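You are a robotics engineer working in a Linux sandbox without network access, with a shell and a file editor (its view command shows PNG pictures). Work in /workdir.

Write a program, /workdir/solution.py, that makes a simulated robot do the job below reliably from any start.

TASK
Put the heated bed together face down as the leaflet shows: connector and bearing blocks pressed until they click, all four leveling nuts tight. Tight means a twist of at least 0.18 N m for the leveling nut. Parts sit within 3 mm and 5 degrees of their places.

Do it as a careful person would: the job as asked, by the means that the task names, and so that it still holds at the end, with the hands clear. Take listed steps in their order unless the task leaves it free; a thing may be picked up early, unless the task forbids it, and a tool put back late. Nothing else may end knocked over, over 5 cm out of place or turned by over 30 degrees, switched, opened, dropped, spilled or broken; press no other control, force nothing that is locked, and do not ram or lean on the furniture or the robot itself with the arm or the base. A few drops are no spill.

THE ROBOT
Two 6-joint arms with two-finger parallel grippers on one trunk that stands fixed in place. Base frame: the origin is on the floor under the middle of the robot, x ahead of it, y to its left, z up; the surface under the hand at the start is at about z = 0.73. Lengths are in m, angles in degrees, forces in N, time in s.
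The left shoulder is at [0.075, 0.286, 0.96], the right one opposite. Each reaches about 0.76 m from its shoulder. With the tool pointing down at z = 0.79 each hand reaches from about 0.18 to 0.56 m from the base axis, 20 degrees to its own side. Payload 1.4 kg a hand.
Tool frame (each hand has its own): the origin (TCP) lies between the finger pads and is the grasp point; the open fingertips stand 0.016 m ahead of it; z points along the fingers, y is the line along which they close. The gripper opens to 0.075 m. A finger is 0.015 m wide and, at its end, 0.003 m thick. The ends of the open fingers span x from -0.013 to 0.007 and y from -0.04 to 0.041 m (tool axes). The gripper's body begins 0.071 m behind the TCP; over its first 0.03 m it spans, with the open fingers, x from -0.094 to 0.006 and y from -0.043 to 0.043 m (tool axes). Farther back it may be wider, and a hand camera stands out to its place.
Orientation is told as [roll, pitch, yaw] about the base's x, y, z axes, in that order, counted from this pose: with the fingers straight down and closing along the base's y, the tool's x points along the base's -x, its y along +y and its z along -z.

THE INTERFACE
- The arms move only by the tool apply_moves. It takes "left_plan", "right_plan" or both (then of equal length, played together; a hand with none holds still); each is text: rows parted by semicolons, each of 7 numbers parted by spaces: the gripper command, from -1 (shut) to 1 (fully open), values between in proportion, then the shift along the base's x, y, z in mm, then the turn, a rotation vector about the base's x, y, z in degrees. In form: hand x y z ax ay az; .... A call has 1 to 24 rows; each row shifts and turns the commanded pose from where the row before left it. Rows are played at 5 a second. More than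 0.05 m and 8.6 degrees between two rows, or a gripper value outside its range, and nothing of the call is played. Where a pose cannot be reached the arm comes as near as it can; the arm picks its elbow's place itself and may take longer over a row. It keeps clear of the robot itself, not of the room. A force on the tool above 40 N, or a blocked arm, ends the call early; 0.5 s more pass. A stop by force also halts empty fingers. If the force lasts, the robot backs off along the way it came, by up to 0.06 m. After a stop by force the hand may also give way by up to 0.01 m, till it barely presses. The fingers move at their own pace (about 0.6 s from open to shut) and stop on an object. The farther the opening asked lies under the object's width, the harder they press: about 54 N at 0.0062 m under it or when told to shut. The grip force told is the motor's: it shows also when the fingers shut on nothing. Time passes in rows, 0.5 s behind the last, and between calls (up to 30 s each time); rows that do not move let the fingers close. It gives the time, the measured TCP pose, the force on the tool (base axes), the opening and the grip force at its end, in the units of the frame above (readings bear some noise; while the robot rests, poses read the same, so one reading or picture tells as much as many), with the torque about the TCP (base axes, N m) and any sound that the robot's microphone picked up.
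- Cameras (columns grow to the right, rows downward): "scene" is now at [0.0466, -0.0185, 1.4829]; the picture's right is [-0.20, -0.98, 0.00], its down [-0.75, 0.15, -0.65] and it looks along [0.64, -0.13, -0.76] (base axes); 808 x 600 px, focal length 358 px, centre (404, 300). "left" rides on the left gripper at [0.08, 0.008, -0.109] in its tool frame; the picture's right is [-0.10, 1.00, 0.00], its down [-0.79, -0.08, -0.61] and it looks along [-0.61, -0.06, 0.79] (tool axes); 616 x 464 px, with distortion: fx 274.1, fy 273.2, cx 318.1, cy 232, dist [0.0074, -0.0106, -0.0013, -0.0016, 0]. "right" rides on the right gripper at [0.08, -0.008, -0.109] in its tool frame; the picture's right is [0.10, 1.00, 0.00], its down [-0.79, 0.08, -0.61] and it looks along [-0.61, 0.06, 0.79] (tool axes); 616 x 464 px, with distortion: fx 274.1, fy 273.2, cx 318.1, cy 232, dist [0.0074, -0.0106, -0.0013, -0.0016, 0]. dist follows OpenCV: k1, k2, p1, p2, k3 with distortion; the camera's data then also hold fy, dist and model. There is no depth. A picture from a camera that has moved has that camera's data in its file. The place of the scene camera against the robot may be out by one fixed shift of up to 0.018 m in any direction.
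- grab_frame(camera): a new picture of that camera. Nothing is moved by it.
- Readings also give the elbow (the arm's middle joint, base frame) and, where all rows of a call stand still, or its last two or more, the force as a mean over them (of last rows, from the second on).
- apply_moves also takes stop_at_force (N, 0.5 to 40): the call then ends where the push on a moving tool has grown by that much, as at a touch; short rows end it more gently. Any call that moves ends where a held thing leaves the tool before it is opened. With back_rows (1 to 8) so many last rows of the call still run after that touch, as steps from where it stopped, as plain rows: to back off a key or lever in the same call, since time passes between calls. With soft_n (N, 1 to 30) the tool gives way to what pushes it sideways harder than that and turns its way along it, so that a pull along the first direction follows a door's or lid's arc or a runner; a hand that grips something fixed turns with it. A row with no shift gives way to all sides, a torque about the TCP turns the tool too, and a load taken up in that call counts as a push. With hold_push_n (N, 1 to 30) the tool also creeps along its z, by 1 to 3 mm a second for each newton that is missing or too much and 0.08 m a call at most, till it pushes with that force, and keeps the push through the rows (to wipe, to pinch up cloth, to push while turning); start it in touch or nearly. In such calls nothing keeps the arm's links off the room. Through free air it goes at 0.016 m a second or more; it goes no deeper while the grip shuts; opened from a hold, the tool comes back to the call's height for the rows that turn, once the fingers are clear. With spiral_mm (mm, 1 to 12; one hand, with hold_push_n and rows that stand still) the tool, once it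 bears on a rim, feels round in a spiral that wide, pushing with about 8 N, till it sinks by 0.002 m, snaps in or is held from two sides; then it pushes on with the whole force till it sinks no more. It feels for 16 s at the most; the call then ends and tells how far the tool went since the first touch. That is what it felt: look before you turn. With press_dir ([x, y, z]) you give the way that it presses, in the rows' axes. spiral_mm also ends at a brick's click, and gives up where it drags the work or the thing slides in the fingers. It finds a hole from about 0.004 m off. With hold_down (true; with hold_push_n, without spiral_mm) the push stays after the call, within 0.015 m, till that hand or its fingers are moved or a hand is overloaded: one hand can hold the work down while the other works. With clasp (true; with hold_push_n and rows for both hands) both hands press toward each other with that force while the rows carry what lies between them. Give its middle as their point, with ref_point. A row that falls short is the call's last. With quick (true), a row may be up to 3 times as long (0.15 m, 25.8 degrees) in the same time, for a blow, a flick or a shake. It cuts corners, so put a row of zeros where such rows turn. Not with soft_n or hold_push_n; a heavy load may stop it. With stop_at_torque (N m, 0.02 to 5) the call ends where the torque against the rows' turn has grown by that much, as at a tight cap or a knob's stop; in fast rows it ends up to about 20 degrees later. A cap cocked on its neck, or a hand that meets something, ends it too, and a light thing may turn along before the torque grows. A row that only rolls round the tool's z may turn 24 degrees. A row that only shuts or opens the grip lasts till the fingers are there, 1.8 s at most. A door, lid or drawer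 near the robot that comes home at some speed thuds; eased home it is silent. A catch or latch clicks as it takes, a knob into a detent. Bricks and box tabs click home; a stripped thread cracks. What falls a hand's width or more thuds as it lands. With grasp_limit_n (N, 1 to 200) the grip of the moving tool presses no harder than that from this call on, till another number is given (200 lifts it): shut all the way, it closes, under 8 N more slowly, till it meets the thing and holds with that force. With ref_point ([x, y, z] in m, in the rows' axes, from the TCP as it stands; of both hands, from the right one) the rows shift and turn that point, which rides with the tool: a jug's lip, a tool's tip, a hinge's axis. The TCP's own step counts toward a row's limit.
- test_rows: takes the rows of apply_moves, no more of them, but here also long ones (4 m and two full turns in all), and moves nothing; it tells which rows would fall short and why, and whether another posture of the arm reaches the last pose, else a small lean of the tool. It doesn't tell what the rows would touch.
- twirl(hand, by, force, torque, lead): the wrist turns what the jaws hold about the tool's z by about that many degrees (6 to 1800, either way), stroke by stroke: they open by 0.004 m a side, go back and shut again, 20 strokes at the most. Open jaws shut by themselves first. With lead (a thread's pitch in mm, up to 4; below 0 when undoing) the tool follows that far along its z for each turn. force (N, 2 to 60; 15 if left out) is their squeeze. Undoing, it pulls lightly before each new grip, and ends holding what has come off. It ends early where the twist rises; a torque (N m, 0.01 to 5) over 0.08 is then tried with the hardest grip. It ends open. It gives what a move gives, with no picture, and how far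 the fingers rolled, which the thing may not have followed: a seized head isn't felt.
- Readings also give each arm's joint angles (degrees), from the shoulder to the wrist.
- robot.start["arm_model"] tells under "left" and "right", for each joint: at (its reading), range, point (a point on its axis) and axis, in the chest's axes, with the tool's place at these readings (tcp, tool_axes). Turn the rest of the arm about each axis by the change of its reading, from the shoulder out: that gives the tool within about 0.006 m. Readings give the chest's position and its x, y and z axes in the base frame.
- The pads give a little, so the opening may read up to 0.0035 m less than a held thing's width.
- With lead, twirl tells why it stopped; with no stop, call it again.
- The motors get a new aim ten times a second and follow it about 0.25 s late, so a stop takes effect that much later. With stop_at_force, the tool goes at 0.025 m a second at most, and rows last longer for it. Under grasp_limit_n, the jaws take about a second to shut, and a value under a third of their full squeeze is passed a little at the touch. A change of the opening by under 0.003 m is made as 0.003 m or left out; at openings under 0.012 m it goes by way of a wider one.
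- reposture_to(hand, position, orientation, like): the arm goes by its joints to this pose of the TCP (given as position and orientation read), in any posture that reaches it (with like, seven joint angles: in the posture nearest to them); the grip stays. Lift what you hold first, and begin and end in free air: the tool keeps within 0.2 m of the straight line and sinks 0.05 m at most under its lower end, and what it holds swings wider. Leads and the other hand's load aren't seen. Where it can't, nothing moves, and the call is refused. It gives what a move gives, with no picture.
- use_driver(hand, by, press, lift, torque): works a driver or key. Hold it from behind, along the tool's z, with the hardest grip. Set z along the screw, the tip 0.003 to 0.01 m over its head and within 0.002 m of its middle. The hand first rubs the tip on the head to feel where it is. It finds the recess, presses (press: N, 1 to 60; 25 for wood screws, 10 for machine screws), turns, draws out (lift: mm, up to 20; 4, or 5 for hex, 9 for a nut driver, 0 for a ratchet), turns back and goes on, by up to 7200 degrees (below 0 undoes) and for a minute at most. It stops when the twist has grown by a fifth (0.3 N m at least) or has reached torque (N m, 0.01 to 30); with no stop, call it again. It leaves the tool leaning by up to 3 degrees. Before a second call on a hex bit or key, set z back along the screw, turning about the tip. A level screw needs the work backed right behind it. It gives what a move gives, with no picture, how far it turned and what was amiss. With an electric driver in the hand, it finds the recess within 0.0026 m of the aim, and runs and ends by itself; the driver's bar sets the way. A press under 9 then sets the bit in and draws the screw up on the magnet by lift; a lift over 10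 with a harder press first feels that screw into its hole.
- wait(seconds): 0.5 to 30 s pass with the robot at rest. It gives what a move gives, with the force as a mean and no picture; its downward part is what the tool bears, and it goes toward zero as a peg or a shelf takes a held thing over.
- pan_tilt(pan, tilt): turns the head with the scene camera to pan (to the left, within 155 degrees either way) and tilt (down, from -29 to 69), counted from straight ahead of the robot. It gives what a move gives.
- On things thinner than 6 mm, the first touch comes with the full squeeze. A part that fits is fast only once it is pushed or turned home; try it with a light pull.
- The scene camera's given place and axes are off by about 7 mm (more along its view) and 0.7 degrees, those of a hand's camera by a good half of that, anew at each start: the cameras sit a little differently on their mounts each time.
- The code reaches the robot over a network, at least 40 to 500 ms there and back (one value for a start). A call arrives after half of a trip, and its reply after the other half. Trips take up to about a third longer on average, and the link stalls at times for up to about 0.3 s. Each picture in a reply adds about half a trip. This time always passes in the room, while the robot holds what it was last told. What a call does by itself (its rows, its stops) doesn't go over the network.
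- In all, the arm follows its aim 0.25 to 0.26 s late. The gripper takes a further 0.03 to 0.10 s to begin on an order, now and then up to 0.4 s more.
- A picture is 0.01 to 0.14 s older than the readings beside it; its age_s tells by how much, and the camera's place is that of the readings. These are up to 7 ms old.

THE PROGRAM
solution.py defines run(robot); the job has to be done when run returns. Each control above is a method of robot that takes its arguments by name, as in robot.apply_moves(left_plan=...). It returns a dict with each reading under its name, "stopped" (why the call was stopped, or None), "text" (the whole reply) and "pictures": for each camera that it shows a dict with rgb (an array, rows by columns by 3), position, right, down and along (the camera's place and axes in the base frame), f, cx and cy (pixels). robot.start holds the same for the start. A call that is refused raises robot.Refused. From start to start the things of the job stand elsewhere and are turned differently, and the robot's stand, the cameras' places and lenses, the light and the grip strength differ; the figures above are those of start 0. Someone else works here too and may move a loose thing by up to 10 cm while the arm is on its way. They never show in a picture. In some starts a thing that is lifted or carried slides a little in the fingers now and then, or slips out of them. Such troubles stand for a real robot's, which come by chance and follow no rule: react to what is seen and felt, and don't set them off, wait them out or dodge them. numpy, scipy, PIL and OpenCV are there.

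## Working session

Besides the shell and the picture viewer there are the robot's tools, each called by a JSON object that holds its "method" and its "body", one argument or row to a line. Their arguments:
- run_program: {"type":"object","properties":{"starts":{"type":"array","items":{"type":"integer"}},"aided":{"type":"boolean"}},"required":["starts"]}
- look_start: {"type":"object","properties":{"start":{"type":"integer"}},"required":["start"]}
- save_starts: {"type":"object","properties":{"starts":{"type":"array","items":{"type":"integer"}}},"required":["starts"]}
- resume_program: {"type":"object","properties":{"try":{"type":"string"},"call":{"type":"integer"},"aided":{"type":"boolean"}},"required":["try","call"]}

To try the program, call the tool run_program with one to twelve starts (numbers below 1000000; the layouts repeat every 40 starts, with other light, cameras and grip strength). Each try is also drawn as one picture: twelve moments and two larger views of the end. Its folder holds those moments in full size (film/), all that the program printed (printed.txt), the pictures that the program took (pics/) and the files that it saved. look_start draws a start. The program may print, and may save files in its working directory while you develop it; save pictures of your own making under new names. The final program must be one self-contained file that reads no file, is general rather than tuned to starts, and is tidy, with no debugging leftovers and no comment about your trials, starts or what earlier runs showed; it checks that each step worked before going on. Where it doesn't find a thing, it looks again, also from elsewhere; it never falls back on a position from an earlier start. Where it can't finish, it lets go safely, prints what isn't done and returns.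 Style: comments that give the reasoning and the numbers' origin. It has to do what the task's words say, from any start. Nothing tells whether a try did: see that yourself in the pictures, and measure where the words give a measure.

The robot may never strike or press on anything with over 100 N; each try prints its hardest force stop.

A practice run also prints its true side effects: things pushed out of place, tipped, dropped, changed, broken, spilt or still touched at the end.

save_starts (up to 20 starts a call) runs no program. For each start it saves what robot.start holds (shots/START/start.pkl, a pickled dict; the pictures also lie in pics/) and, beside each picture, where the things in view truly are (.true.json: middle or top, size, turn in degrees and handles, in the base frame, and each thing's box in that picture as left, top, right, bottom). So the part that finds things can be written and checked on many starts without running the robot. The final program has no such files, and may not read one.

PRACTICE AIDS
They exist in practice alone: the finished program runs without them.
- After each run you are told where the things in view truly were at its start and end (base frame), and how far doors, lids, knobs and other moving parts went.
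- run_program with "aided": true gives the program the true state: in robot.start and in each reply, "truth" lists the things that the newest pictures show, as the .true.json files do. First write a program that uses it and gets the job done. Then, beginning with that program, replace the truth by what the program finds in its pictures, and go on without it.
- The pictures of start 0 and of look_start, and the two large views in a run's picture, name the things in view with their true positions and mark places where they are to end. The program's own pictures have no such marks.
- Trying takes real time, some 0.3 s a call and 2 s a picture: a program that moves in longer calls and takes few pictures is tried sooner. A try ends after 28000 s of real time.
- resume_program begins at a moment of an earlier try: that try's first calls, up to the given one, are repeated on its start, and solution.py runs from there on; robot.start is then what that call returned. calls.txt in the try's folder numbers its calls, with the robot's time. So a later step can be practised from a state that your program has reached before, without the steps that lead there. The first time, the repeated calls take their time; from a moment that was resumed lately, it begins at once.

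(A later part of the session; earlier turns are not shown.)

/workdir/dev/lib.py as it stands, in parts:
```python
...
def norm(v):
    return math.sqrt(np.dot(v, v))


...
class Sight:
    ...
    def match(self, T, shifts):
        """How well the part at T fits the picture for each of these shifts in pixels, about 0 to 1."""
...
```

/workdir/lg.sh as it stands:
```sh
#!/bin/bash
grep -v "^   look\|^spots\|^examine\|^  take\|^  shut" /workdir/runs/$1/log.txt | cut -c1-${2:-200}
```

```bash
cd /workdir; grep -n "907.9 tall" -A 22 runs/033_start11/log.txt | cut -c1-170; sed -n 150,235p runs/033_start11/pulses.txt | cut -c1-130
```

```text
175:===== 907.9 tall spacer final cost 2.28 left from [367.3 383.2 739.2] 0.11 to [ 517.3 -122.9  748. ] 0.0 tilts 35.95 36.0 [-5.3  0.  19.3] 16.0 [-43.  70.  49.  24.  
176-  take tall spacer 0.83 [ 2.2  1.  -0.6  0.2  0.2 -0.1] 0 open 44.0 room 12.0 gap [  5.9   2.2 -17.4   0.5  -0.8   0. ] #492 TRUE-mine [ 0.1 -0.   0.4] tilt 0 yaw -0
177-  take tall spacer 0.79 [-0.5  0.3 -0.1  0.   0.2  0. ] 0 open 44.0 room 12.0 gap [-2.1 -0.9 -1.3  0.9  1.5  0.1] #499 TRUE-mine [ 0.5 -0.3  0.5] tilt 0 yaw -0
178-  shut 13.3 16.0 32.2
179-   look 0.67 0  moved [ 1.4  0.1 -0.2  0.  -0.3  0. ] 0 #504 TRUE-mine [-0.6 -1.3  0.7] tilt 2 yaw 0
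180-   look 0.75 123  moved [0. 0. 0. 0. 0. 0.] 1 #508 TRUE-mine [-0.6 -0.3  1.1] tilt 1 yaw -0
181-   look 0.68 98  moved [0. 0. 0. 0. 0. 0.] 0 #516 TRUE-mine [-0.2  0.3  1.2] tilt 2 yaw -0
182-   look 0.78 84  moved [0. 0. 0. 0. 0. 0.] 0 #524 TRUE-mine [-0.5 -0.2  0.6] tilt 5 yaw 0
183-   look 0.78 83  moved [0. 0. 0. 0. 0. 0.] 0 #532 TRUE-mine [-0.4  0.4  1.3] tilt 6 yaw -0
184-  try 973.3 looks 4 miss [-1.3 -1.6  0.   0.5 -6.   0.4] height 1.24
185-   look 0.8 54 S moved [0. 0. 0. 0. 0. 0.] 0 #536 TRUE-mine [0.9 0.  0.9] tilt 7 yaw 0
186-  at [-0.6 -0.8 25.2  0.9 -6.9  0. ] read [ 0.2 -2.  24. ] [1.5, -0.5, 1.0]
187-   look 0.82 53  moved [0. 0. 0. 0. 0. 0.] 1 #538 TRUE-mine [ 3.2 -1.9 -0.4] tilt 7 yaw 0
188-   look 0.78 88  moved [0. 0. 0. 0. 0. 0.] 0 #548 TRUE-mine [-0.9  0.8  0.9] tilt 4 yaw -0
189-   look 0.76 86  moved [0. 0. 0. 0. 0. 0.] 0 #558 TRUE-mine [ 1.  -0.4  0.8] tilt 3 yaw 0
190-   look 0.74 63  moved [0. 0. 0. 0. 0. 0.] 0 #566 TRUE-mine [ 0.6 -0.3  0.8] tilt 6 yaw -0
191-  try 1024.3 looks 4 miss [-0.5  0.1  0.   0.7 -6.6 -0.8] height -1.2
192-   look 0.73 52 S moved [0. 0. 0. 0. 0. 0.] 0 #570 TRUE-mine [ 0.4 -0.7  0. ] tilt 7 yaw 0
193-  at [-0.8 -0.9 24.1  1.2 -7.  -1.4] read [-1.1  0.5 22.5] [0.9, -0.4, 0.4]
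194-   depth fix [ 0.4 -0.4 -0.1]
195-   look 0.73 42 S moved [0. 0. 0. 0. 0. 0.] 1 #572 TRUE-mine [-0.4  0.5  0.8] tilt 8 yaw 0
196-  at [ 1.3 -0.4 20.3  1.4 -7.3 -1.4] read [-0.2  0.6 18.6] [-0.4, 1.5, 3.2]
197-   look 0.71 47 S moved [0. 0. 0. 0. 0. 0.] 1 #574 TRUE-mine [-0.7  0.5  1.5] tilt 8 yaw 0
aim 3 [1.  0.2 0.  0.2 1.9 1. ] h 1.45 step [  0.   0.   0. -12.  28.   0.]
aim 4 [1.2 0.4 0.  0.2 1.9 1. ] h 1.44 step [  0.   0.   0. -11.  36.   0.]
aim 5 [0.6 0.4 0.  0.1 2.2 0.9] h 1.43 step [  0. -24.   0.   0.  21.   0.]
aim 6 [ 0.4 -2.4  0.  -0.2  2.5  0.6] h 0.97 step [  0.   0.   0. -62.   0. 132.]
aim 0 [ 5.4  1.9  0.   0.5 -1.2  0.2] h -3.24 step [  0. -98.   0.   0.   0.   0.]
aim 1 [ 5.5  2.1  0.   0.6 -1.   0.2] h 0.51 step [   0.   56.    0. -226.   14.    0.]
aim 2 [ 0.8 -0.4  0.   0.1  0.2 -0.1] h -2.08 step [  0. -37.   0.   0.   0.   0.]
aim 3 [ 1.6 -1.   0.   0.1  0.1 -0.1] h -1.44 step [  0.   0.   0. -49. -65.   0.]
aim 4 [-1.1 -1.1  0.   0.5  1.   0. ] h 1.1 step [  0.   0.   0.  55. -22.   0.]
aim 0 [-1.3 -0.6  0.   1.   1.3  0.1] h 1.26 step [  0.   0.   0.  60. -13. -33.]
aim 1 [-0.1 -1.3  0.   0.7  1.   0.8] h 0.38 step [  0.   0.   0.  18. -25.  49.]
aim 2 [-0.  -1.   0.   1.   1.   0.5] h 0.32 step [0. 0. 0. 0. 0. 0.]
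aim 0 [ 6.4 -3.7  0.  -0.9 -1.5 -0. ] h 23.42 step [   0.  246. -112. -104.   33.  -63.]
aim 1 [ 4.6 -4.7  0.  -0.8 -0.4  0.2] h 7.75 step [   0.   97. -106.  -90.    0.   40.]
aim 2 [ 3.6 -2.9  0.   0.1  0.1 -0.2] h 2.53 step [   0.    0.    0. -129.    0.  -35.]
aim 3 [ 3.6 -2.5  0.   0.2  0.4  0.1] h 2.22 step [   0.    0.    0. -123.   17.    0.]
aim 4 [ 3.3 -2.5  0.   0.4  0.7  0.1] h 2.22 step [   0.    0.    0. -117.    0.  -43.]
aim 5 [ 3.  -2.5  0.   0.4  1.   0.5] h 2.13 step [   0.    0.    0. -113.    0.  -17.]
aim 6 [ 2.6 -2.2  0.   0.6  1.3  0.5] h 2.14 step [  0.   0.   0. -98.   0. -19.]
aim 0 [ 2.5 -2.3  0.   0.7  1.7  0.6] h 0.32 step [  0.   0.   0. -98.   0.   0.]
aim 1 [ 2.3 -1.9  0.   0.9  1.9  0.6] h 0.44 step [  0.   0.   0. -86.   0. -11.]
aim 2 [ 2.3 -1.9  0.   1.   2.1  0.6] h 0.32 step [  0.   0.   0. -86.   0. -17.]
aim 3 [ 2.  -1.7  0.   1.1  2.4  0.8] h 0.27 step [  0.   0.   0. -75.   0.   0.]
aim 4 [ 2.  -1.3  0.   1.4  2.7  0.8] h 0.15 step [  0.   0.   0. -67.  11.   0.]
aim 5 [ 1.7 -1.1  0.   1.6  2.9  0.8] h 0.15 step [  0.   0.   0. -58.   9.   0.]
aim 6 [ 1.2 -0.9  0.   1.8  3.1  0.8] h 0.22 step [  0. -23.   0. -45.   0. -14.]
aim 0 [-0.4 -0.3  0.   2.2  3.9  1. ] h -1.07 step [  0. -45.   0.   0.   0.   0.]
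aim 1 [-1.1 -0.4  0.   2.6  4.3  0.9] h -0.12 step [  0. -40.   0.  16. -40.  50.]
aim 2 [ 0.3 -0.8  0.   2.9  4.2  0.6] h -0.06 step [  0. -30.   0. -23.   0.  44.]
aim 3 [1.1 0.1 0.  3.3 4.3 0.3] h -0.59 step [  0. -35.   0. -22.  35.   0.]
aim 4 [ 0.  -1.9  0.   3.1  4.6 -0.1] h 0.43 step [  0. -22.   0. -39. -54.  38.]
aim 5 [ 0.6 -0.5  0.   3.7  4.4 -0.3] h 0.08 step [  0. -29.   0. -23.   0.   0.]
aim 6 [ 0.5 -0.9  0.   3.8  4.4 -0.4] h 0.59 step [  0. -22.   0. -30.   0.  31.]
aim 0 [1.3 1.1 0.  0.5 0.6 0.1] h 17.24 step [  0. 124.   0.   0.  61. -36.]
aim 1 [ 3.1 -4.8  0.  -0.7  0.9  0.1] h 1.75 step [  0.  37. -97. -71. -38. 108.]
aim 2 [ 2.  -1.8  0.   0.5  1.1 -0.7] h 0.46 step [  0.   0.   0. -76.   0.   0.]
aim 3 [ 2.3 -0.9  0.   0.8  1.6 -0.3] h 0.23 step [  0.   0.   0. -65.  49.   0.]
aim 4 [ 2.3 -0.7  0.   1.   1.8 -0.3] h 0.22 step [  0.   0.   0. -64.  43.   0.]
aim 5 [ 2.  -0.9  0.   1.4  2.3 -0.3] h 0.1 step [  0.   0.   0. -60.  32.   0.]
aim 6 [ 2.1 -0.5  0.   1.7  2.6 -0.3] h 0.22 step [  0.   0.   0. -56.  40.   0.]
aim 0 [ 0.7 -0.6  0.   0.3  0.4 -0.2] h 16.74 step [  0. 126.   0. -26.   0.   0.]
aim 1 [ 1.8 -2.   0.   0.5  0.7 -0.3] h 2.2 step [  0.   0.   0. -76.   0.  31.]
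aim 2 [ 1.6 -1.9  0.   0.8  0.9 -0.4] h 1.46 step [  0.   0.   0. -69.   0.  35.]
aim 3 [ 1.4 -1.7  0.   1.3  1.1 -0.7] h 1.37 step [  0.   0.   0. -62.   0.  30.]
aim 4 [ 1.2 -1.6  0.   1.5  1.3 -0.8] h 1.33 step [  0.   0.   0. -56. -11.   0.]
aim 5 [ 1.1 -1.5  0.   1.8  1.6 -0.8] h 1.32 step [  0.   0.   0. -52. -10.   0.]
aim 6 [ 0.9 -1.5  0.   2.   1.8 -0.8] h 1.25 step [  0.   0.   0. -48. -16.   0.]
aim 0 [ 2.7 -1.9  0.   2.2  2.1 -0.9] h 0.7 step [  0.   0.   0. -95.   0. -51.]
aim 1 [ 1.6 -0.5  0.   2.5  2.8 -0.4] h -0.39 step [  0. -28.   0. -46.  41.   0.]
aim 2 [ 0.3 -0.4  0.   2.9  3.4 -0.5] h -2.07 step [  0. -54.   0.   0.   0.   0.]
aim 3 [ 0.9 -1.5  0.   3.2  3.7 -0.5] h -2.42 step [  0. -58.   0.   0.   0.   0.]
aim 4 [ 1.4 -1.8  0.   3.5  4.1 -0.5] h -3.22 step [  0. -65.   0.   0.   0.   0.]
aim 5 [ 2.1 -1.9  0.   3.9  4.4 -0.4] h 0.36 step [  0.   0.   0. -88.   0.   0.]
aim 6 [ 2.  -2.   0.   4.2  4.7 -0.4] h -3.01 step [  0. -63.   0.   0.   0.   0.]
aim 0 [1.6 2.5 0.  0.4 0.3 0.5] h -0.0 step [  0.   0.   0. -31.  93.   0.]
aim 1 [ 0.8 -0.1  0.  -0.4  0.8 -0.1] h 0.43 step [0. 0. 0. 0. 0. 0.]
aim 0 [ 2.4 -0.7  0.  -0.5  0.3 -0.1] h 5.43 step [  0.  80.   0. -77.   0.   0.]
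aim 1 [ 0.9  0.7  0.  -0.1  0.7  0.1] h -4.57 step [  0. -53.   0.   0.   0.   0.]
aim 2 [ 2.1  0.4  0.  -0.1  0.6  0.2] h -3.05 step [  0. -35.   0.   0.   0.   0.]
aim 3 [ 4.2  0.2  0.  -0.2  0.4  0.2] h -2.83 step [   0.    0.    0. -122.   47.    0.]
aim 0 [ 1.2 -1.2  0.  -0.5  1.1 -0.2] h 4.69 step [ 0. 54.  0.  0.  0.  0.]
aim 1 [ 3.1 -1.3  0.  -0.3  0.9 -0.1] h -3.35 step [  0.   0.   0. -97. -35.   0.]
aim 2 [0.8 0.7 0.  0.1 1.6 0.1] h -2.38 step [  0. -27.   0.   0.   0.   0.]
aim 3 [2.3 0.6 0.  0.1 1.4 0.2] h -2.29 step [  0. -27.   0.   0.   0.   0.]
aim 0 [ 5.5 -0.1  0.  -0.1  0.8  0.2] h 2.9 step [   0.   90. -118.    0.   76.    0.]
aim 1 [ 3.7 -1.9  0.  -0.6  1.1 -0.2] h -5.42 step [  0. -73.   0.   0.   0.   0.]
aim 2 [ 5.2 -2.1  0.  -0.5  1.  -0.1] h -2.16 step [   0.   26. -119.    0.  -37.    0.]
aim 3 [ 3.7 -0.7  0.  -0.   1.3  0. ] h -4.18 step [  0. -55.   0.   0.   0.   0.]
aim 0 [ 7.9 -2.3  0.  -0.3  0.4  0. ] h 5.32 step [   0.  118. -121.  -88.   34.    0.]
aim 1 [ 3.4 -1.7  0.  -0.1  1.6 -0.1] h -2.1 step [   0.    0.    0. -116.  -43.    0.]
aim 2 [0.3 0.3 0.  0.5 2.5 0.1] h -0.81 step [0. 0. 0. 0. 0. 0.]
aim 0 [2.7 0.3 0.  0.7 2.3 0.2] h -1.78 step [  0.   0.   0. -85.  50. -42.]
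aim 1 [ 0.3 -0.6  0.   0.2  3.1  0.4] h -0.56 step [0. 0. 0. 0. 0. 0.]
aim 0 [ 9.1 -9.   0.  -1.7 -1.6 -0.2] h -1.07 step [   0. -108.    0.    0.    0.    0.]
aim 1 [ 11.3 -11.1   0.   -1.8  -1.7  -0.1] h -0.16 step [   0. -110.    0.    0.    0.    0.]
aim 2 [ 13.3 -13.9   0.   -2.1  -1.8  -0.2] h 0.4 step [   0. -106.    0.    0.    0.    0.]
aim 3 [ 15.  -17.3   0.   -2.4  -1.8  -0.4] h 0.13 step [   0. -109.    0.    0.    0.    0.]
aim 4 [ 18.1 -20.2   0.   -2.7  -2.   -0.3] h 2.71 step [  0. -85.   0.   0.   0.   0.]
aim 5 [ 22.  -24.    0.   -3.   -2.3  -0.2] h 0.56 step [   0. -106.    0.    0.    0.    0.]
aim 6 [ 25.1 -26.8   0.   -3.3  -2.5  -0.2] h 2.88 step [  0. -85.   0.   0.   0.   0.]
aim 0 [ 15.7 -15.6   0.   -2.8  -3.   -0.4] h -3.12 step [   0. -139.    0.    0.    0.    0.]
aim 1 [ 19.7 -19.8   0.   -3.1  -3.4  -0.4] h 4.71 step [  0. -66.   0.   0.   0.   0.]
aim 2 [ 22.5 -23.2   0.   -3.5  -3.7  -0.4] h 2.8 step [  0. -85.   0.   0.   0.   0.]
aim 3 [ 26.5 -27.4   0.   -3.8  -4.1  -0.5] h 1.72 step [  0. -96.   0.   0.   0.   0.]
aim 4 [ 29.2 -30.1   0.   -4.   -4.3  -0.4] h 3.29 step [  0. -82.   0.   0.   0.   0.]
aim 5 [ 32.6 -34.    0.   -4.4  -4.6  -0.4] h 3.93 step [  0. -76.   0.   0.   0.   0.]
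```

```bash
cd /workdir; ls runs/033_start11 | head -30; grep -n "" runs/033_start11/calls.txt | sed -n 504,512p | cut -c1-200; cat dev/tools.py | head -70; cat dev/res.py
```

```text
c00_193.pkl
c01_275.pkl
c02_342.pkl
c03_409.pkl
c04_438.pkl
c05_488.pkl
c06_578.pkl
c07_672.pkl
c08_711.pkl
c08_782.pkl
c08_818.pkl
c09_859.pkl
calls.txt
film
film.png
gauge.txt
glides.txt
log.txt
looks.pkl
pics
printed.txt
pulses.txt
s
solution.py
504:504 933.1 s grab_frame
505:505 935.1 s apply_moves
506:506 940.9 s apply_moves
507:507 942.2 s apply_moves
508:508 942.5 s grab_frame
509:509 944.5 s apply_moves
510:510 945.8 s apply_moves
511:511 947.2 s apply_moves
512:512 948.5 s apply_moves
# ---- development helpers (not part of the final program)
import pickle,time,os,sys,traceback
np.set_printoptions(precision=1,suppress=True,linewidth=250)
KEY={RELIEF:'relief',CONNECTOR:'connector',SHORT_SPACER:'short',TALL_SPACER:'tall',CARRIAGE:'carriage',BLOCK:'block',NUT:'nut'}
LOG={}; ROBOT=[None]; TRUE={}
def P(*a,file='log'):
    if file not in LOG: LOG[file]=open(file+'.txt','a')
    print(*[round(float(x),2) if isinstance(x,(float,np.floating)) else x for x in a],file=LOG[file],flush=True)
def mmdeg(d): return np.r_[d[:3]*1e3,deg(d[3:])]
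def where(e): return ' '.join(f.name for f in traceback.extract_tb(e.__traceback__))
def crop(v,p,size=.08,out=130):
    w=max(int(size/v.pixel_size(p)),8); c=v.project(p)
    return cv2.resize(cv2.getRectSubPix(v.rgb,(w,w),tuple(np.clip(c,0,[615,463]))),(out,out),interpolation=cv2.INTER_CUBIC).clip(0,255)[...,::-1].astype(np.uint8).copy(),c,out/w
NSHOT=[0]
def shot(v,kind,T,name,size=None,out=260):
    im,c,s=crop(v,apply(T,kind.shape.centre),size or max(.06,kind.shape.radius*2.6),out)
    for u in (Sight(v,kind).edges(T)[1]-c)*s+(out-1)/2: cv2.circle(im,tuple((u*16).round().astype(int)),8,(0,255,255),-1,cv2.LINE_AA,4)
    n=getattr(v,'call',0); NSHOT[0]+=1
    pickle.dump((n,name,kind.name,T,v.pose,None if v.hand is None else v.tool,getattr(v,'opening',None),getattr(getattr(v,'arm',None),'side',None)),open('looks.pkl','ab'))
    cv2.putText(im,f'{n} {name}',(2,12),0,.45,(255,255,255)); os.makedirs('s',exist_ok=True); cv2.imwrite(f's/{n:04d}_{NSHOT[0]%100:02d}.jpg',im)
def truth_gap(cell,part):
    r=ROBOT[0]; tag=f'#{r.calls}' if r else ''
    tr=[t for t in (r.truth if r else []) if 'size' in t]
    for t in tr:
        if t['name']=='heated bed plate': TRUE['W']=pose(rot_z(rad(t['yaw'])),(*t['centre'][:2],PLATE_Z))
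    tr=[t for t in tr if KEY[part.kind] in t['name']]
    if not tr or 'W' not in TRUE: return tag
    T=TRUE['W']@inverse(cell.plate)@part.pose; c=apply(T,part.kind.shape.centre); t=min(tr,key=lambda t:norm(c-t['centre']))
    per=deg(part.kind.period) or 1
    return f"{tag} TRUE-mine {(t['centre']-c)*1e3} tilt {t['tilt']} yaw {(t['yaw']-deg(heading(T))+per/2)%per-per/2:.0f}"
class Counted:
    def __init__(s,robot): s._r=robot; s.calls=0; s.start=s.start0=robot.start; s.Refused=robot.Refused; s.last=None; s.truth=[]; s.time=0
    def __getattr__(s,n):
        f=getattr(s._r,n)
        def g(**k):
            s.calls+=1; r=s.last=f(**k); s.time=r.get('time',s.time)
            if r.get('pictures') and 'truth' in r: s.truth=r['truth']
            t=[l for l in r['text'].split('\n') if not l.startswith(('left','right','time','chest','head','stops so'))]
            if (t or r['stopped']) and n!='grab_frame': P('TEXT',f'#{s.calls}',r.get('time'),n,t)
            return r
        return g
def named(): return {**{k.name:k for k in KINDS},**{'shape '+k.name:k.shape for k in KINDS},'rails':RAILS}
class Pk(pickle.Pickler):
    def persistent_id(s,o):
        if isinstance(o,Counted): return 'robot'
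        if isinstance(o,(Kind,Shape)): return next((n for n,k in named().items() if k is o),None)
        if isinstance(o,type) and globals().get(o.__name__) is o: return 'class '+o.__name__
    def reducer_override(s,o):
        if globals().get(type(o).__name__) is type(o) and not isinstance(o,type):
            import copyreg; return copyreg._reconstructor,(type(o),object,None),o.__dict__
        return NotImplemented
def save(robot,obj,name):
    with open(f'{name}.pkl','wb') as f: Pk(f).dump((robot.calls,robot.start0,obj))
    P('SAVED',name,'call',robot.calls,'cpu',time.process_time())
def checkpoint(cell,name): save(cell.robot,cell,f'c{name}_{cell.robot.calls}')
def restore(robot,path):
    class U(pickle.Unpickler):
        def persistent_load(s,i):
            if i=='robot': return robot
            if i.startswith('class '): return globals()[i[6:]]
            return named()[i]
    n,st,obj=U(open(path,'rb')).load()
    if robot is not None: robot.calls=n; robot.start=robot.start0=st
    return obj
def sighted(h,d):
    s=unit((h.pose[:3,3]-h.arm.camera()[:3,3])*(1,1,0)); A=np.array([s,np.cross(UP,s),UP]); return mmdeg(np.r_[A@d[:3],A@d[3:]])
def counted(robot):
    snap=Cell.snap
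    def s2(c,arm):
        v=snap(c,arm); v.call=c.robot.calls; return v
def run(robot):
    global take_stock, Cell
    r=counted(robot); cell=restore(r,'/workdir/runs/'+FROM); real=take_stock; C=Cell
    def first(c):
        global take_stock; take_stock=real
    take_stock=first
    try:
        try: assemble(cell)
        except Trouble as t: print('stopped',t)
        for arm in cell.arms.values(): park(arm)
    except Enough: print('enough')
    P('END',r.calls,r.time,'cpu',time.process_time())
```

```bash
cd /workdir; ./lg.sh 033_start19 170 | grep -n "carriage\|TROUBLE" | head -20; grep -n "drawn" runs/033_start19/gauge.txt | tail -22 | cut -c1-140; cat > tmp/g1.py <<'E'
import glob,re,numpy as np
rows=[]
for f in glob.glob('/workdir/runs/033*/gauge.txt')+glob.glob('/workdir/runs/027*/gauge.txt'):
    for l in open(f):
        m=re.match(r'(\w+) ([\d.]+) (S?) (True|False) (\d+) (\d+) (\d+) blur ([\d.]+) chi ([\d.]+) \[(.*)\] (\d+) ?(drawn)?',l)
        if m and '033' in f:
            st=np.array(m[10].split(),float)
            rows.append((f.split('/')[3],float(m[2]),m[3]=='S',m[4]=='True',int(m[5]),int(m[6]),int(m[7]),float(m[8]),float(m[9]),np.linalg.norm(st[:3]),np.linalg.norm(st[3:]),int(m[11]),bool(m[12])))
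print(len(rows))
for r in rows:
    if r[1]>170 and r[5]>=max(.5*r[6],15) and r[8]<90 and (r[9]>4 or r[10]>3): print(r[0][4:],r[1],'S'*r[2],'C'*r[3],r[4:7],round(r[5]/r[6],2),'blur',r[7],'chi',r[8],round(r[9],1),round(r[10],1),r[11],'D'*r[12])
E
python3 tmp/g1.py | head -70
```

```text
75:===== 833.8 carriage final cost 1.09 left from [544.1 221.2 755.2] 0.05 to [434.5  -3.3 766. ] 0.0 tilts 17.95 18.0 [-2.8  0.  11.6] 44.0 [-38.  51.  77.  36. -13. -36.]
79:  in place? carriage 0.23 [-0.2  0.6 -0.4  0.   1.  -0.2] 93 #588 TRUE-mine [ 1. -0.  1.] tilt 0 yaw 0
80:  in place? carriage 0.17 [ 0.3 -0.1 -0.3  1.1  0.3  0.9] None #591 TRUE-mine [ 1. -0.  1.] tilt 0 yaw 0
81:  in place? carriage 0.27 [ 0.4 -0.  -2.2  2.4 -0.1 -0.4] None #593 TRUE-mine [ 1. -0.  1.] tilt 0 yaw 0
82:TROUBLE the carriage did not stay in its place @ do do 961.7 assemble do
83:TROUBLE the bed plate is not to be made out 998.9 assemble take_stock check_plate
93:TROUBLE no grip brings the tall spacer to its place @ do do mount choose_carry 1260.6 assemble do
98:TROUBLE no short spacer is found @ do do mount choose_carry 1526.6 assemble do
101:TROUBLE no short spacer is found @ do do mount choose_carry 1826.2 assemble do
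105:TROUBLE no short spacer is found @ do do mount choose_carry 2109.6 assemble do
2:left 13.1  False 168 162 167 blur 35.14 chi 5.37 [-15.    4.5 -11.5  -3.    2.4  -3.1] 0 drawn
4:left 17.2  False 180 173 179 blur 6.71 chi 3.55 [-0.3  0.5 -3.4 -0.6  1.3  0.9] 0 drawn
13:right 54.6  False 170 154 160 blur 30.23 chi 2.44 [-6.2  6.3 -2.8 -1.1  0.3  1.6] 0 drawn
15:right 58.2  False 155 145 156 blur 5.7 chi 3.6 [ 2.7  6.8  2.1 -0.3  0.1 -0.4] 0 drawn
35:right 85.8  False 169 154 169 blur 5.74 chi 0.31 [ 0.4  0.7 -0.4 -0.2  0.   0.1] 0 drawn
37:right 85.8  False 169 154 169 blur 5.74 chi 0.33 [ 0.4  0.7 -0.4 -0.2  0.   0.1] 5 drawn
164:left 948.6  True 161 93 159 blur 11.27 chi 26.05 [12.2 10.2 16.7  0.5  6.7 -4.7] 7 drawn
174:right 974.1  False 140 47 128 blur 18.4 chi 1.56 [ 6.4 -7.7 -7.8  0.   0.2 -0.2] 0 drawn
176:right 974.1  False 140 47 128 blur 18.45 chi 1.56 [ 6.4 -7.7 -7.8  0.   0.2 -0.2] 5 drawn
178:right 981.4  False 141 109 154 blur 18.4 chi 13.65 [-4.1 22.3 31.4  0.   0.  -0. ] 0 drawn
180:right 981.4  False 141 108 154 blur 18.44 chi 13.55 [-4.1 22.3 31.4  0.   0.  -0. ] 5 drawn
182:left 994.1  False 139 85 105 blur 17.8 chi 11.61 [  1.5 -22.4 -24.4   0.    1.4  -1.3] 0 drawn
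184:left 994.1  False 139 85 105 blur 17.89 chi 11.69 [  1.5 -22.4 -24.4   0.    1.4  -1.3] 5 drawn
192:left 1010.4  False 150 105 153 blur 18.75 chi 6.58 [-16.2   1.2   1.3   0.1  -0.   -0. ] 0 drawn
194:left 1010.4  False 150 105 153 blur 18.83 chi 6.49 [-16.2   1.2   1.3   0.1  -0.   -0. ] 5 drawn
2826
start9 365.0   (77, 62, 77) 0.81 blur 1.5 chi 6.1 5.3 0.4 5 
start9 454.6   (160, 141, 143) 0.99 blur 12.97 chi 10.18 14.3 8.6 0 D
start9 454.6   (160, 141, 143) 0.99 blur 13.12 chi 10.1 14.3 8.6 5 D
start9 778.3 S  (87, 88, 88) 1.0 blur 6.98 chi 11.01 4.9 1.0 0 
start9 778.3 S  (87, 88, 88) 1.0 blur 7.1 chi 10.7 4.9 1.0 0 
start9 806.7 S  (85, 84, 84) 1.0 blur 6.94 chi 9.79 4.6 1.0 0 
start9 811.1 S  (86, 84, 84) 1.0 blur 7.09 chi 12.17 5.2 1.1 0 
start9 811.1 S  (86, 84, 84) 1.0 blur 7.21 chi 11.69 5.2 1.1 0 
start9 849.5 S  (82, 84, 85) 0.99 blur 6.43 chi 62.41 10.5 2.9 0 D
start9 849.5 S  (82, 83, 84) 0.99 blur 15.88 chi 4.56 10.6 2.8 7 D
start9 854.3 S  (81, 83, 85) 0.98 blur 6.6 chi 61.19 10.7 2.8 0 D
start9 854.3 S  (81, 83, 85) 0.98 blur 16.11 chi 5.91 10.7 2.8 7 D
start9 854.3 S  (81, 82, 84) 0.98 blur 6.71 chi 56.71 10.8 2.8 0 D
start9 854.3 S  (81, 83, 85) 0.98 blur 16.16 chi 6.1 10.8 2.8 7 D
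start9 857.9   (87, 85, 92) 0.92 blur 14.25 chi 5.74 10.2 2.8 7 D
start9 882.3 S  (87, 88, 88) 1.0 blur 6.88 chi 8.95 4.5 0.9 0 
start9 886.7 S  (86, 87, 87) 1.0 blur 7.01 chi 16.13 6.0 1.2 0 
start9 886.7 S  (86, 87, 87) 1.0 blur 7.12 chi 15.42 5.9 1.3 0 
start9 1387.4   (124, 80, 136) 0.59 blur 9.0 chi 9.38 10.5 0.1 7 D
start9 1393.8   (99, 54, 101) 0.53 blur 9.47 chi 8.2 11.0 0.3 7 D
start9 1429.7  C (206, 118, 200) 0.59 blur 9.31 chi 5.88 10.8 0.2 7 D
start9 1668.5  C (188, 86, 134) 0.64 blur 10.04 chi 6.46 10.2 0.1 7 D
start5 307.9   (148, 150, 156) 0.96 blur 12.69 chi 2.81 7.8 5.3 0 
start5 520.0 S  (127, 116, 126) 0.92 blur 4.82 chi 7.75 4.3 0.9 0 
start5 523.6 S  (126, 121, 125) 0.97 blur 4.93 chi 11.42 5.2 1.1 0 
start5 523.6 S  (126, 121, 125) 0.97 blur 5.01 chi 11.03 5.2 1.0 0 
start5 523.6 S  (126, 121, 125) 0.97 blur 5.01 chi 11.01 5.2 1.0 0 D
start5 963.6  C (179, 71, 127) 0.56 blur 9.87 chi 7.23 9.7 0.1 7 D
start30 656.6 S  (80, 82, 82) 1.0 blur 7.19 chi 10.26 5.0 0.9 0 
start30 660.4 S  (80, 83, 83) 1.0 blur 7.33 chi 13.31 5.7 1.0 0 
start30 660.4 S  (80, 82, 82) 1.0 blur 7.45 chi 12.86 5.6 1.0 0 
start11 417.7   (155, 82, 152) 0.54 blur 12.99 chi 14.46 5.2 2.6 0 
start11 417.7   (155, 147, 147) 1.0 blur 12.99 chi 15.27 9.2 2.6 0 D
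start11 417.7   (155, 82, 152) 0.54 blur 13.19 chi 14.46 5.2 2.6 5 
start11 417.7   (155, 147, 147) 1.0 blur 13.19 chi 15.25 9.2 2.6 5 D
start11 672.3 S  (125, 122, 124) 0.98 blur 4.94 chi 8.91 4.9 0.6 0 
start11 676.3 S  (123, 119, 123) 0.97 blur 5.07 chi 11.71 5.8 0.7 0 
start11 676.3 S  (123, 120, 123) 0.98 blur 5.15 chi 11.21 5.8 0.7 0 
start11 983.3 S  (81, 51, 84) 0.61 blur 11.16 chi 9.35 8.7 0.9 7 D
start11 985.6   (85, 56, 89) 0.63 blur 10.27 chi 0.71 4.2 0.1 7 
start11 985.6   (85, 53, 85) 0.62 blur 10.27 chi 0.7 4.2 0.1 7 D
start11 1000.2   (124, 83, 118) 0.7 blur 3.39 chi 53.87 5.3 0.3 5 
start11 1000.2   (124, 87, 117) 0.74 blur 10.07 chi 5.09 6.0 0.2 7 
start11 1000.2   (124, 88, 120) 0.73 blur 10.07 chi 5.47 5.8 0.2 7 D
start11 1124.9   (56, 39, 57) 0.68 blur 2.47 chi 13.22 6.6 0.5 5 
start11 1124.9   (56, 46, 55) 0.84 blur 7.39 chi 0.74 4.1 0.2 7 
start11 1124.9   (56, 47, 57) 0.82 blur 7.39 chi 0.85 4.4 0.2 7 D
start11 1189.0  C (198, 107, 177) 0.6 blur 9.84 chi 5.06 8.8 0.4 7 D
start25 458.6   (155, 158, 158) 1.0 blur 12.6 chi 7.24 5.2 2.8 0 
start25 618.5 S  (83, 83, 83) 1.0 blur 6.16 chi 10.21 4.2 1.1 0 
start25 622.7 S  (83, 83, 83) 1.0 blur 6.34 chi 10.78 4.5 1.2 0 
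start25 622.7 S  (83, 83, 83) 1.0 blur 6.45 chi 9.95 4.5 1.1 0 
start25 1000.0 S C (130, 77, 131) 0.59 blur 13.19 chi 4.28 10.0 0.2 7 D
start16 533.7   (157, 164, 165) 0.99 blur 12.73 chi 3.26 8.2 4.9 0 
start16 623.8   (73, 52, 68) 0.76 blur 13.33 chi 5.39 6.2 0.2 7 
start16 623.8   (73, 54, 68) 0.79 blur 13.33 chi 5.41 6.2 0.2 7 D
start16 637.8   (75, 45, 72) 0.62 blur 4.53 chi 4.9 4.2 0.3 5 
start16 637.8   (75, 70, 78) 0.9 blur 13.64 chi 1.26 5.6 0.3 7 
start16 637.8   (75, 70, 79) 0.89 blur 13.64 chi 1.27 5.6 0.3 7 D
start16 653.6   (66, 44, 69) 0.64 blur 15.54 chi 1.05 4.9 0.1 7 
start16 653.6   (66, 43, 68) 0.63 blur 15.54 chi 1.5 5.5 0.1 7 D
start16 822.7 S  (87, 87, 87) 1.0 blur 6.7 chi 9.18 4.9 0.8 0 
start16 826.8 S  (87, 88, 88) 1.0 blur 6.85 chi 11.44 5.5 1.0 0 
start16 826.8 S  (87, 88, 88) 1.0 blur 6.97 chi 10.86 5.4 1.0 0 
start16 960.5   (83, 63, 84) 0.75 blur 12.12 chi 2.06 6.3 2.1 7 
start16 960.5   (83, 84, 84) 1.0 blur 12.12 chi 19.0 6.3 2.1 7 D
start16 1083.3   (76, 74, 75) 0.99 blur 1.89 chi 4.96 4.1 0.4 5 
start16 1412.8  C (185, 84, 157) 0.54 blur 10.21 chi 4.02 8.7 0.1 7 D
start19 410.2   (157, 163, 163) 1.0 blur 12.72 chi 3.74 6.6 2.1 0 
```

```bash
cd /workdir; cat > tmp/g2.py <<'E'
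import glob,re,numpy as np,collections
best={}
for f in glob.glob('/workdir/runs/033*/gauge.txt')+glob.glob('/workdir/runs/03[12]*/gauge.txt'):
    for i,l in enumerate(open(f)):
        m=re.match(r'(\w+) ([\d.]+) (S?) (True|False) (\d+) (\d+) (\d+) blur ([\d.]+) chi ([\d.]+) \[(.*)\] (\d+) ?(drawn)?',l)
        if m:
            st=np.array(m[10].split(),float); k=(f.split('/')[3],m[1],m[2],m[5])
            r=(int(m[6])/max(int(m[7]),1),m[4]=='True',int(m[6]),np.linalg.norm(st[:3]),m[3]=='S')
            if k not in best or r[2]>best[k][2]: best[k]=r
for C in (False,True):
  for S in (False,True):
    a=np.array([r[0] for k,r in best.items() if r[1]==C and r[4]==S and 'start19' not in k[0]])
    print(C,S,len(a),np.percentile(a,[0,1,3,10,25,50,75]).round(2))
for k,r in best.items():
    if r[0]<.7 and 'start19' not in k[0]: print(k,np.round(r,2))
E
python3 tmp/g2.py | head -60; sed -n 160,200p runs/033_start19/gauge.txt | cut -c1-120
```

```text
False False 1030 [0.25 0.64 0.73 0.86 0.92 0.98 1.  ]
False True 164 [0.46 0.73 0.85 0.91 0.98 1.   1.  ]
True False 177 [0.62 0.66 0.67 0.69 0.73 0.81 0.88]
True True 28 [0.68 0.68 0.69 0.7  0.72 0.75 0.8 ]
('033_start9', 'left', '32.3', '161') [  0.64   0.   103.     2.5    0.  ]
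('033_start9', 'left', '50.7', '173') [  0.62   0.   107.     2.03   0.  ]
('033_start9', 'left', '140.1', '99') [ 0.31  0.   31.    0.42  0.  ]
('033_start9', 'right', '303.4', '83') [ 0.68  0.   56.    2.92  0.  ]
('033_start9', 'left', '498.0', '75') [ 0.25  0.   19.    1.93  0.  ]
('033_start9', 'right', '1311.0', '44') [ 0.68  0.   30.    0.    0.  ]
('033_start9', 'left', '1538.0', '95') [ 0.62  1.   46.    1.24  0.  ]
('033_start9', 'left', '1585.2', '79') [ 0.7   1.   39.    1.06  0.  ]
('033_start5', 'left', '793.7', '31') [ 0.48  0.   15.    0.64  0.  ]
('033_start30', 'left', '580.7', '30') [ 0.6   0.   18.    0.24  0.  ]
('033_start30', 'left', '731.8', '35') [ 0.69  0.   25.    0.54  0.  ]
('033_start30', 'right', '939.5', '131') [  0.69   1.   128.     1.19   0.  ]
('033_start11', 'left', '973.3', '116') [ 0.7   0.   83.    1.81  0.  ]
('033_start11', 'left', '983.3', '81') [ 0.7   0.   55.    1.94  1.  ]
('033_start11', 'left', '985.6', '85') [ 0.66  0.   57.    2.65  0.  ]
('033_start11', 'left', '1044.7', '119') [ 0.68  0.   81.    0.88  0.  ]
('033_start11', 'left', '1152.5', '91') [ 0.56  0.   50.    2.82  0.  ]
('033_start11', 'left', '1162.8', '87') [ 0.56  0.   49.    1.58  0.  ]
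('033_start11', 'left', '1173.4', '80') [ 0.6   0.   47.    2.56  0.  ]
('033_start11', 'left', '1183.1', '69') [ 0.46  0.   32.    1.78  1.  ]
('033_start11', 'right', '1300.3', '41') [ 0.65  1.   32.    0.24  0.  ]
('033_start25', 'left', '277.7', '30') [ 0.63  0.   19.    0.14  0.  ]
('033_start16', 'left', '653.6', '66') [ 0.64  0.   44.    4.93  0.  ]
('033_start16', 'left', '1148.8', '32') [ 0.59  0.   19.    1.02  0.  ]
('033_start28', 'left', '320.0', '113') [ 0.69  0.   77.    1.32  0.  ]
('033_start28', 'left', '325.3', '115') [ 0.68  0.   78.    0.51  0.  ]
('033_start28', 'right', '786.1', '174') [  0.67   1.   129.     0.7    0.  ]
('033_start28', 'right', '802.2', '174') [  0.66   1.   126.     0.71   0.  ]
('033_start28', 'right', '811.1', '174') [  0.7    1.   126.     1.72   1.  ]
('033_start28', 'right', '812.7', '174') [  0.7    1.   131.     1.46   0.  ]
('033_start28', 'right', '818.3', '174') [  0.68   1.   129.     0.86   0.  ]
('033_start28', 'right', '829.0', '172') [  0.68   1.   128.     0.51   0.  ]
('033_start28', 'right', '844.8', '171') [  0.69   1.   123.     0.93   1.  ]
('033_start28', 'right', '846.5', '174') [  0.69   1.   131.     1.     0.  ]
('033_start28', 'right', '859.9', '174') [  0.69   1.   130.     0.41   0.  ]
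('033_start28', 'right', '870.4', '174') [  0.69   1.   131.     0.3    0.  ]
('033_start28', 'right', '876.0', '174') [  0.68   1.   129.     0.85   0.  ]
('033_start28', 'right', '878.9', '174') [  0.67   1.   130.     0.52   0.  ]
('033_start28', 'right', '881.8', '175') [  0.68   1.   134.     0.92   0.  ]
('033_start28', 'right', '892.5', '174') [  0.68   1.   127.     1.22   0.  ]
('033_start28', 'right', '899.6', '175') [  0.68   1.   131.     3.53   0.  ]
('033_start28', 'right', '903.0', '174') [6.90e-01 1.00e+00 1.33e+02 1.00e-01 0.00e+00]
('033_start28', 'right', '911.8', '173') [  0.68   1.   121.     0.66   1.  ]
('033_start28', 'right', '922.4', '175') [  0.66   1.   128.     2.37   0.  ]
('033_start28', 'right', '928.1', '175') [6.90e-01 1.00e+00 1.33e+02 1.00e-01 0.00e+00]
('033_start28', 'right', '938.7', '174') [  0.67   1.   129.     0.42   0.  ]
('033_start28', 'right', '980.7', '175') [  0.68   1.   135.     1.     0.  ]
('033_start24', 'left', '118.5', '30') [ 0.65  0.   20.    0.41  0.  ]
('033_start24', 'right', '1052.0', '130') [  0.69   1.   124.     1.22   0.  ]
left 943.9 S False 93 93 93 blur 4.94 chi 0.13 [-0.4 -0.3 -0.1 -0.  -0.1 -0. ] 0 
left 948.6  True 161 23 113 blur 2.46 chi 0.63 [ 0.1 -0.2 -0.4 -0.   0.  -0.1] 0 
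left 948.6  True 161 21 117 blur 3.68 chi 1.95 [-0.5 -0.2 -0.2  0.1  0.6 -0.4] 5 
left 948.6  True 161 21 117 blur 11.27 chi 0.27 [-0.4 -0.1 -0.   0.1  0.7 -0.5] 7 
left 948.6  True 161 93 159 blur 11.27 chi 26.05 [12.2 10.2 16.7  0.5  6.7 -4.7] 7 drawn
right 957.7  True 202 66 151 blur 0.71 chi 2.83 [ 0.1 -0.2 -0.2  0.1  0.   0. ] 0 
right 957.7  True 202 67 153 blur 1.72 chi 4.41 [-0.4 -0.3 -0.5  0.1  0.   0. ] 5 
right 961.7  True 185 51 140 blur 0.7 chi 2.98 [ 0.  -0.4 -0.1  0.   0.1 -0. ] 0 
right 961.7  True 185 68 157 blur 1.68 chi 14.13 [ 0.3 -1.8 -1.9  0.1  0.1  0. ] 5 
right 965.6  False 143 45 142 blur 4.47 chi 1.85 [ 0.4 -0.7 -0.4  0.   0.2 -0.2] 0 
right 965.6  False 143 44 141 blur 4.64 chi 2.02 [ 0.3 -0.3  0.1  0.   0.2 -0.2] 5 
right 972.5  False 138 40 138 blur 4.57 chi 14.11 [ 0.4  0.3 -0.9 -0.1  0.1  0.1] 0 
right 972.5  False 138 39 138 blur 4.75 chi 16.04 [ 0.3  0.4 -0.8 -0.1  0.2  0.1] 5 
right 974.1  False 140 37 140 blur 18.4 chi 0.66 [-2.   0.3  0.6  0.   0.2 -0.3] 0 
right 974.1  False 140 47 128 blur 18.4 chi 1.56 [ 6.4 -7.7 -7.8  0.   0.2 -0.2] 0 drawn
right 974.1  False 140 37 140 blur 18.45 chi 0.67 [-1.9  0.2  0.5  0.   0.2 -0.3] 5 
right 974.1  False 140 47 128 blur 18.45 chi 1.56 [ 6.4 -7.7 -7.8  0.   0.2 -0.2] 5 drawn
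right 981.4  False 141 47 137 blur 18.4 chi 2.32 [ 0.4 -1.3 -1.2  0.  -0.  -0. ] 0 
right 981.4  False 141 109 154 blur 18.4 chi 13.65 [-4.1 22.3 31.4  0.   0.  -0. ] 0 drawn
right 981.4  False 141 45 137 blur 18.44 chi 2.1 [ 0.4 -1.2 -1.2  0.  -0.  -0. ] 5 
right 981.4  False 141 108 154 blur 18.44 chi 13.55 [-4.1 22.3 31.4  0.   0.  -0. ] 5 drawn
left 994.1  False 139 10 137 blur 17.8 chi 0.34 [ 5.6 -1.6 -1.6  0.  -0.4  0.4] 0 
left 994.1  False 139 85 105 blur 17.8 chi 11.61 [  1.5 -22.4 -24.4   0.    1.4  -1.3] 0 drawn
left 994.1  False 139 11 137 blur 17.89 chi 0.34 [ 5.6 -1.6 -1.6  0.  -0.4  0.4] 5 
left 994.1  False 139 85 105 blur 17.89 chi 11.69 [  1.5 -22.4 -24.4   0.    1.4  -1.3] 5 drawn
left 998.9  False 132 40 132 blur 0.8 chi 2.85 [-0.4  0.4  0.6 -0.  -0.  -0. ] 0 
left 998.9  False 132 40 133 blur 2.01 chi 0.7 [-0.2  0.3  0.9 -0.  -0.  -0. ] 5 
left 1003.2  False 131 49 131 blur 4.62 chi 0.27 [-0.   0.5  0.4 -0.  -0.  -0. ] 0 
left 1003.2  False 131 49 131 blur 4.96 chi 0.29 [-0.   0.5  0.3 -0.  -0.  -0. ] 5 
left 1008.6  False 148 70 144 blur 4.59 chi 4.07 [ 2.2 -1.  -1.8 -0.1 -0.2  0.1] 0 
left 1008.6  False 148 70 144 blur 4.93 chi 4.05 [ 2.2 -1.  -1.8 -0.1 -0.2  0.1] 5 
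left 1010.4  False 150 76 145 blur 18.75 chi 3.71 [ 4.4 -2.  -1.5  0.1 -0.1  0.1] 0 
left 1010.4  False 150 105 153 blur 18.75 chi 6.58 [-16.2   1.2   1.3   0.1  -0.   -0. ] 0 drawn
left 1010.4  False 150 76 145 blur 18.83 chi 3.72 [ 4.4 -2.  -1.5  0.1 -0.1  0.1] 5 
left 1010.4  False 150 105 153 blur 18.83 chi 6.49 [-16.2   1.2   1.3   0.1  -0.   -0. ] 5 drawn
left 1016.3  False 135 97 136 blur 0.67 chi 14.3 [ 1.   0.7  0.  -0.2 -0.   0. ] 0 
left 1016.3  False 135 97 136 blur 1.91 chi 14.37 [ 1.   0.7  0.  -0.2 -0.   0. ] 5 
right 1026.1  False 136 95 136 blur 0.69 chi 4.06 [ 0.1 -0.2  0.2  0.1 -0.1  0.1] 0 
right 1026.1  False 136 95 136 blur 1.75 chi 4.1 [ 0.1 -0.2  0.2  0.1 -0.1  0.1] 5 
right 1030.1  False 94 47 94 blur 0.72 chi 6.04 [-0.5  0.1 -0.3 -0.   0.  -0.1] 0 
right 1030.1  False 94 53 93 blur 1.99 chi 2.83 [ 0.  -0.4 -1.  -0.   0.1 -0.1] 5 
```

```bash
cd /workdir; cat tmp/rl.py; ls runs/033_start28/*.pkl runs/033_start19/*.pkl; ls runs/033_start28/pics | head -5; ls runs/033_start28/pics | wc -l; du -sh runs; df -h . | tail -1
```

```text
"""loading of runs: views with poses"""
import sys,glob,json,pickle,os
sys.path.insert(0,'/workdir/dev')
src=''.join(open(f).read() for f in sorted(glob.glob('/workdir/src/*.py')))
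exec(''.join(l for l in src.splitlines(True) if not l.rstrip().endswith('#D'))); exec(open('/workdir/dev/tools.py').read())
def P(*a,file='log'):
    if file=='log': print(*[round(float(x),2) if isinstance(x,(float,np.floating)) else x for x in a])
def pic_files(run):
    calls=[int(l.split()[0]) for l in open(f'/workdir/runs/{run}/calls.txt') if 'grab_frame' in l]
    fs=sorted(glob.glob(f'/workdir/runs/{run}/pics/*.png'),key=lambda f:int(os.path.basename(f).split('_')[0])); fs=[f for f in fs if not os.path.basename(f).startswith('000')]
    return dict(zip(calls[-len(fs):],fs))
def read_view(f):
    p=json.load(open(f[:-4]+'.json')); p['rgb']=cv2.imread(f)[...,::-1].copy(); return View(p)
def looks(run,lo=0,hi=99999):
    arms=restore(None,sorted(glob.glob(f'/workdir/runs/{run}/c[01]*.pkl'))[-1]).arms
    fs=pic_files(run); f=open(f'/workdir/runs/{run}/looks.pkl','rb')
    while True:
        try: n,name,kind,T,vp,tool,op,side=pickle.load(f)
        except EOFError: return
        if lo<=n<=hi and n in fs:
            v=read_view(fs[n]); v.pose,v.opening,v.call,v.name,v.kind,v.T,v.side=vp,op,n,name,named()[kind],T,side
            v.hand=inverse(arms[side].mount@moved(np.eye(4),arms[side].errors[MOUNT]))
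            for s in (1,-1): v.cover(apply(v.tool,finger(op,s)*MM),3)
            yield v
runs/033_start19/c00_213.pkl
runs/033_start19/c01_251.pkl
runs/033_start19/c02_1002.pkl
runs/033_start19/c02_1149.pkl
runs/033_start19/c02_312.pkl
runs/033_start19/c02_862.pkl
runs/033_start19/c03_1306.pkl
runs/033_start19/c03_342.pkl
runs/033_start19/c03_738.pkl
runs/033_start19/c04_370.pkl
runs/033_start19/c05_450.pkl
runs/033_start19/c06_534.pkl
runs/033_start19/looks.pkl
runs/033_start28/c00_129.pkl
runs/033_start28/c01_226.pkl
runs/033_start28/c02_290.pkl
runs/033_start28/c03_333.pkl
runs/033_start28/c04_363.pkl
runs/033_start28/c05_397.pkl
runs/033_start28/c06_421.pkl
runs/033_start28/c07_446.pkl
runs/033_start28/c08_476.pkl
runs/033_start28/c08_679.pkl
runs/033_start28/c09_705.pkl
runs/033_start28/looks.pkl
000_left.json
000_left.png
000_right.json
000_right.png
000_scene.json
418
4.4G	runs
/dev/vda        252G  6.2G   76G   8% /
```

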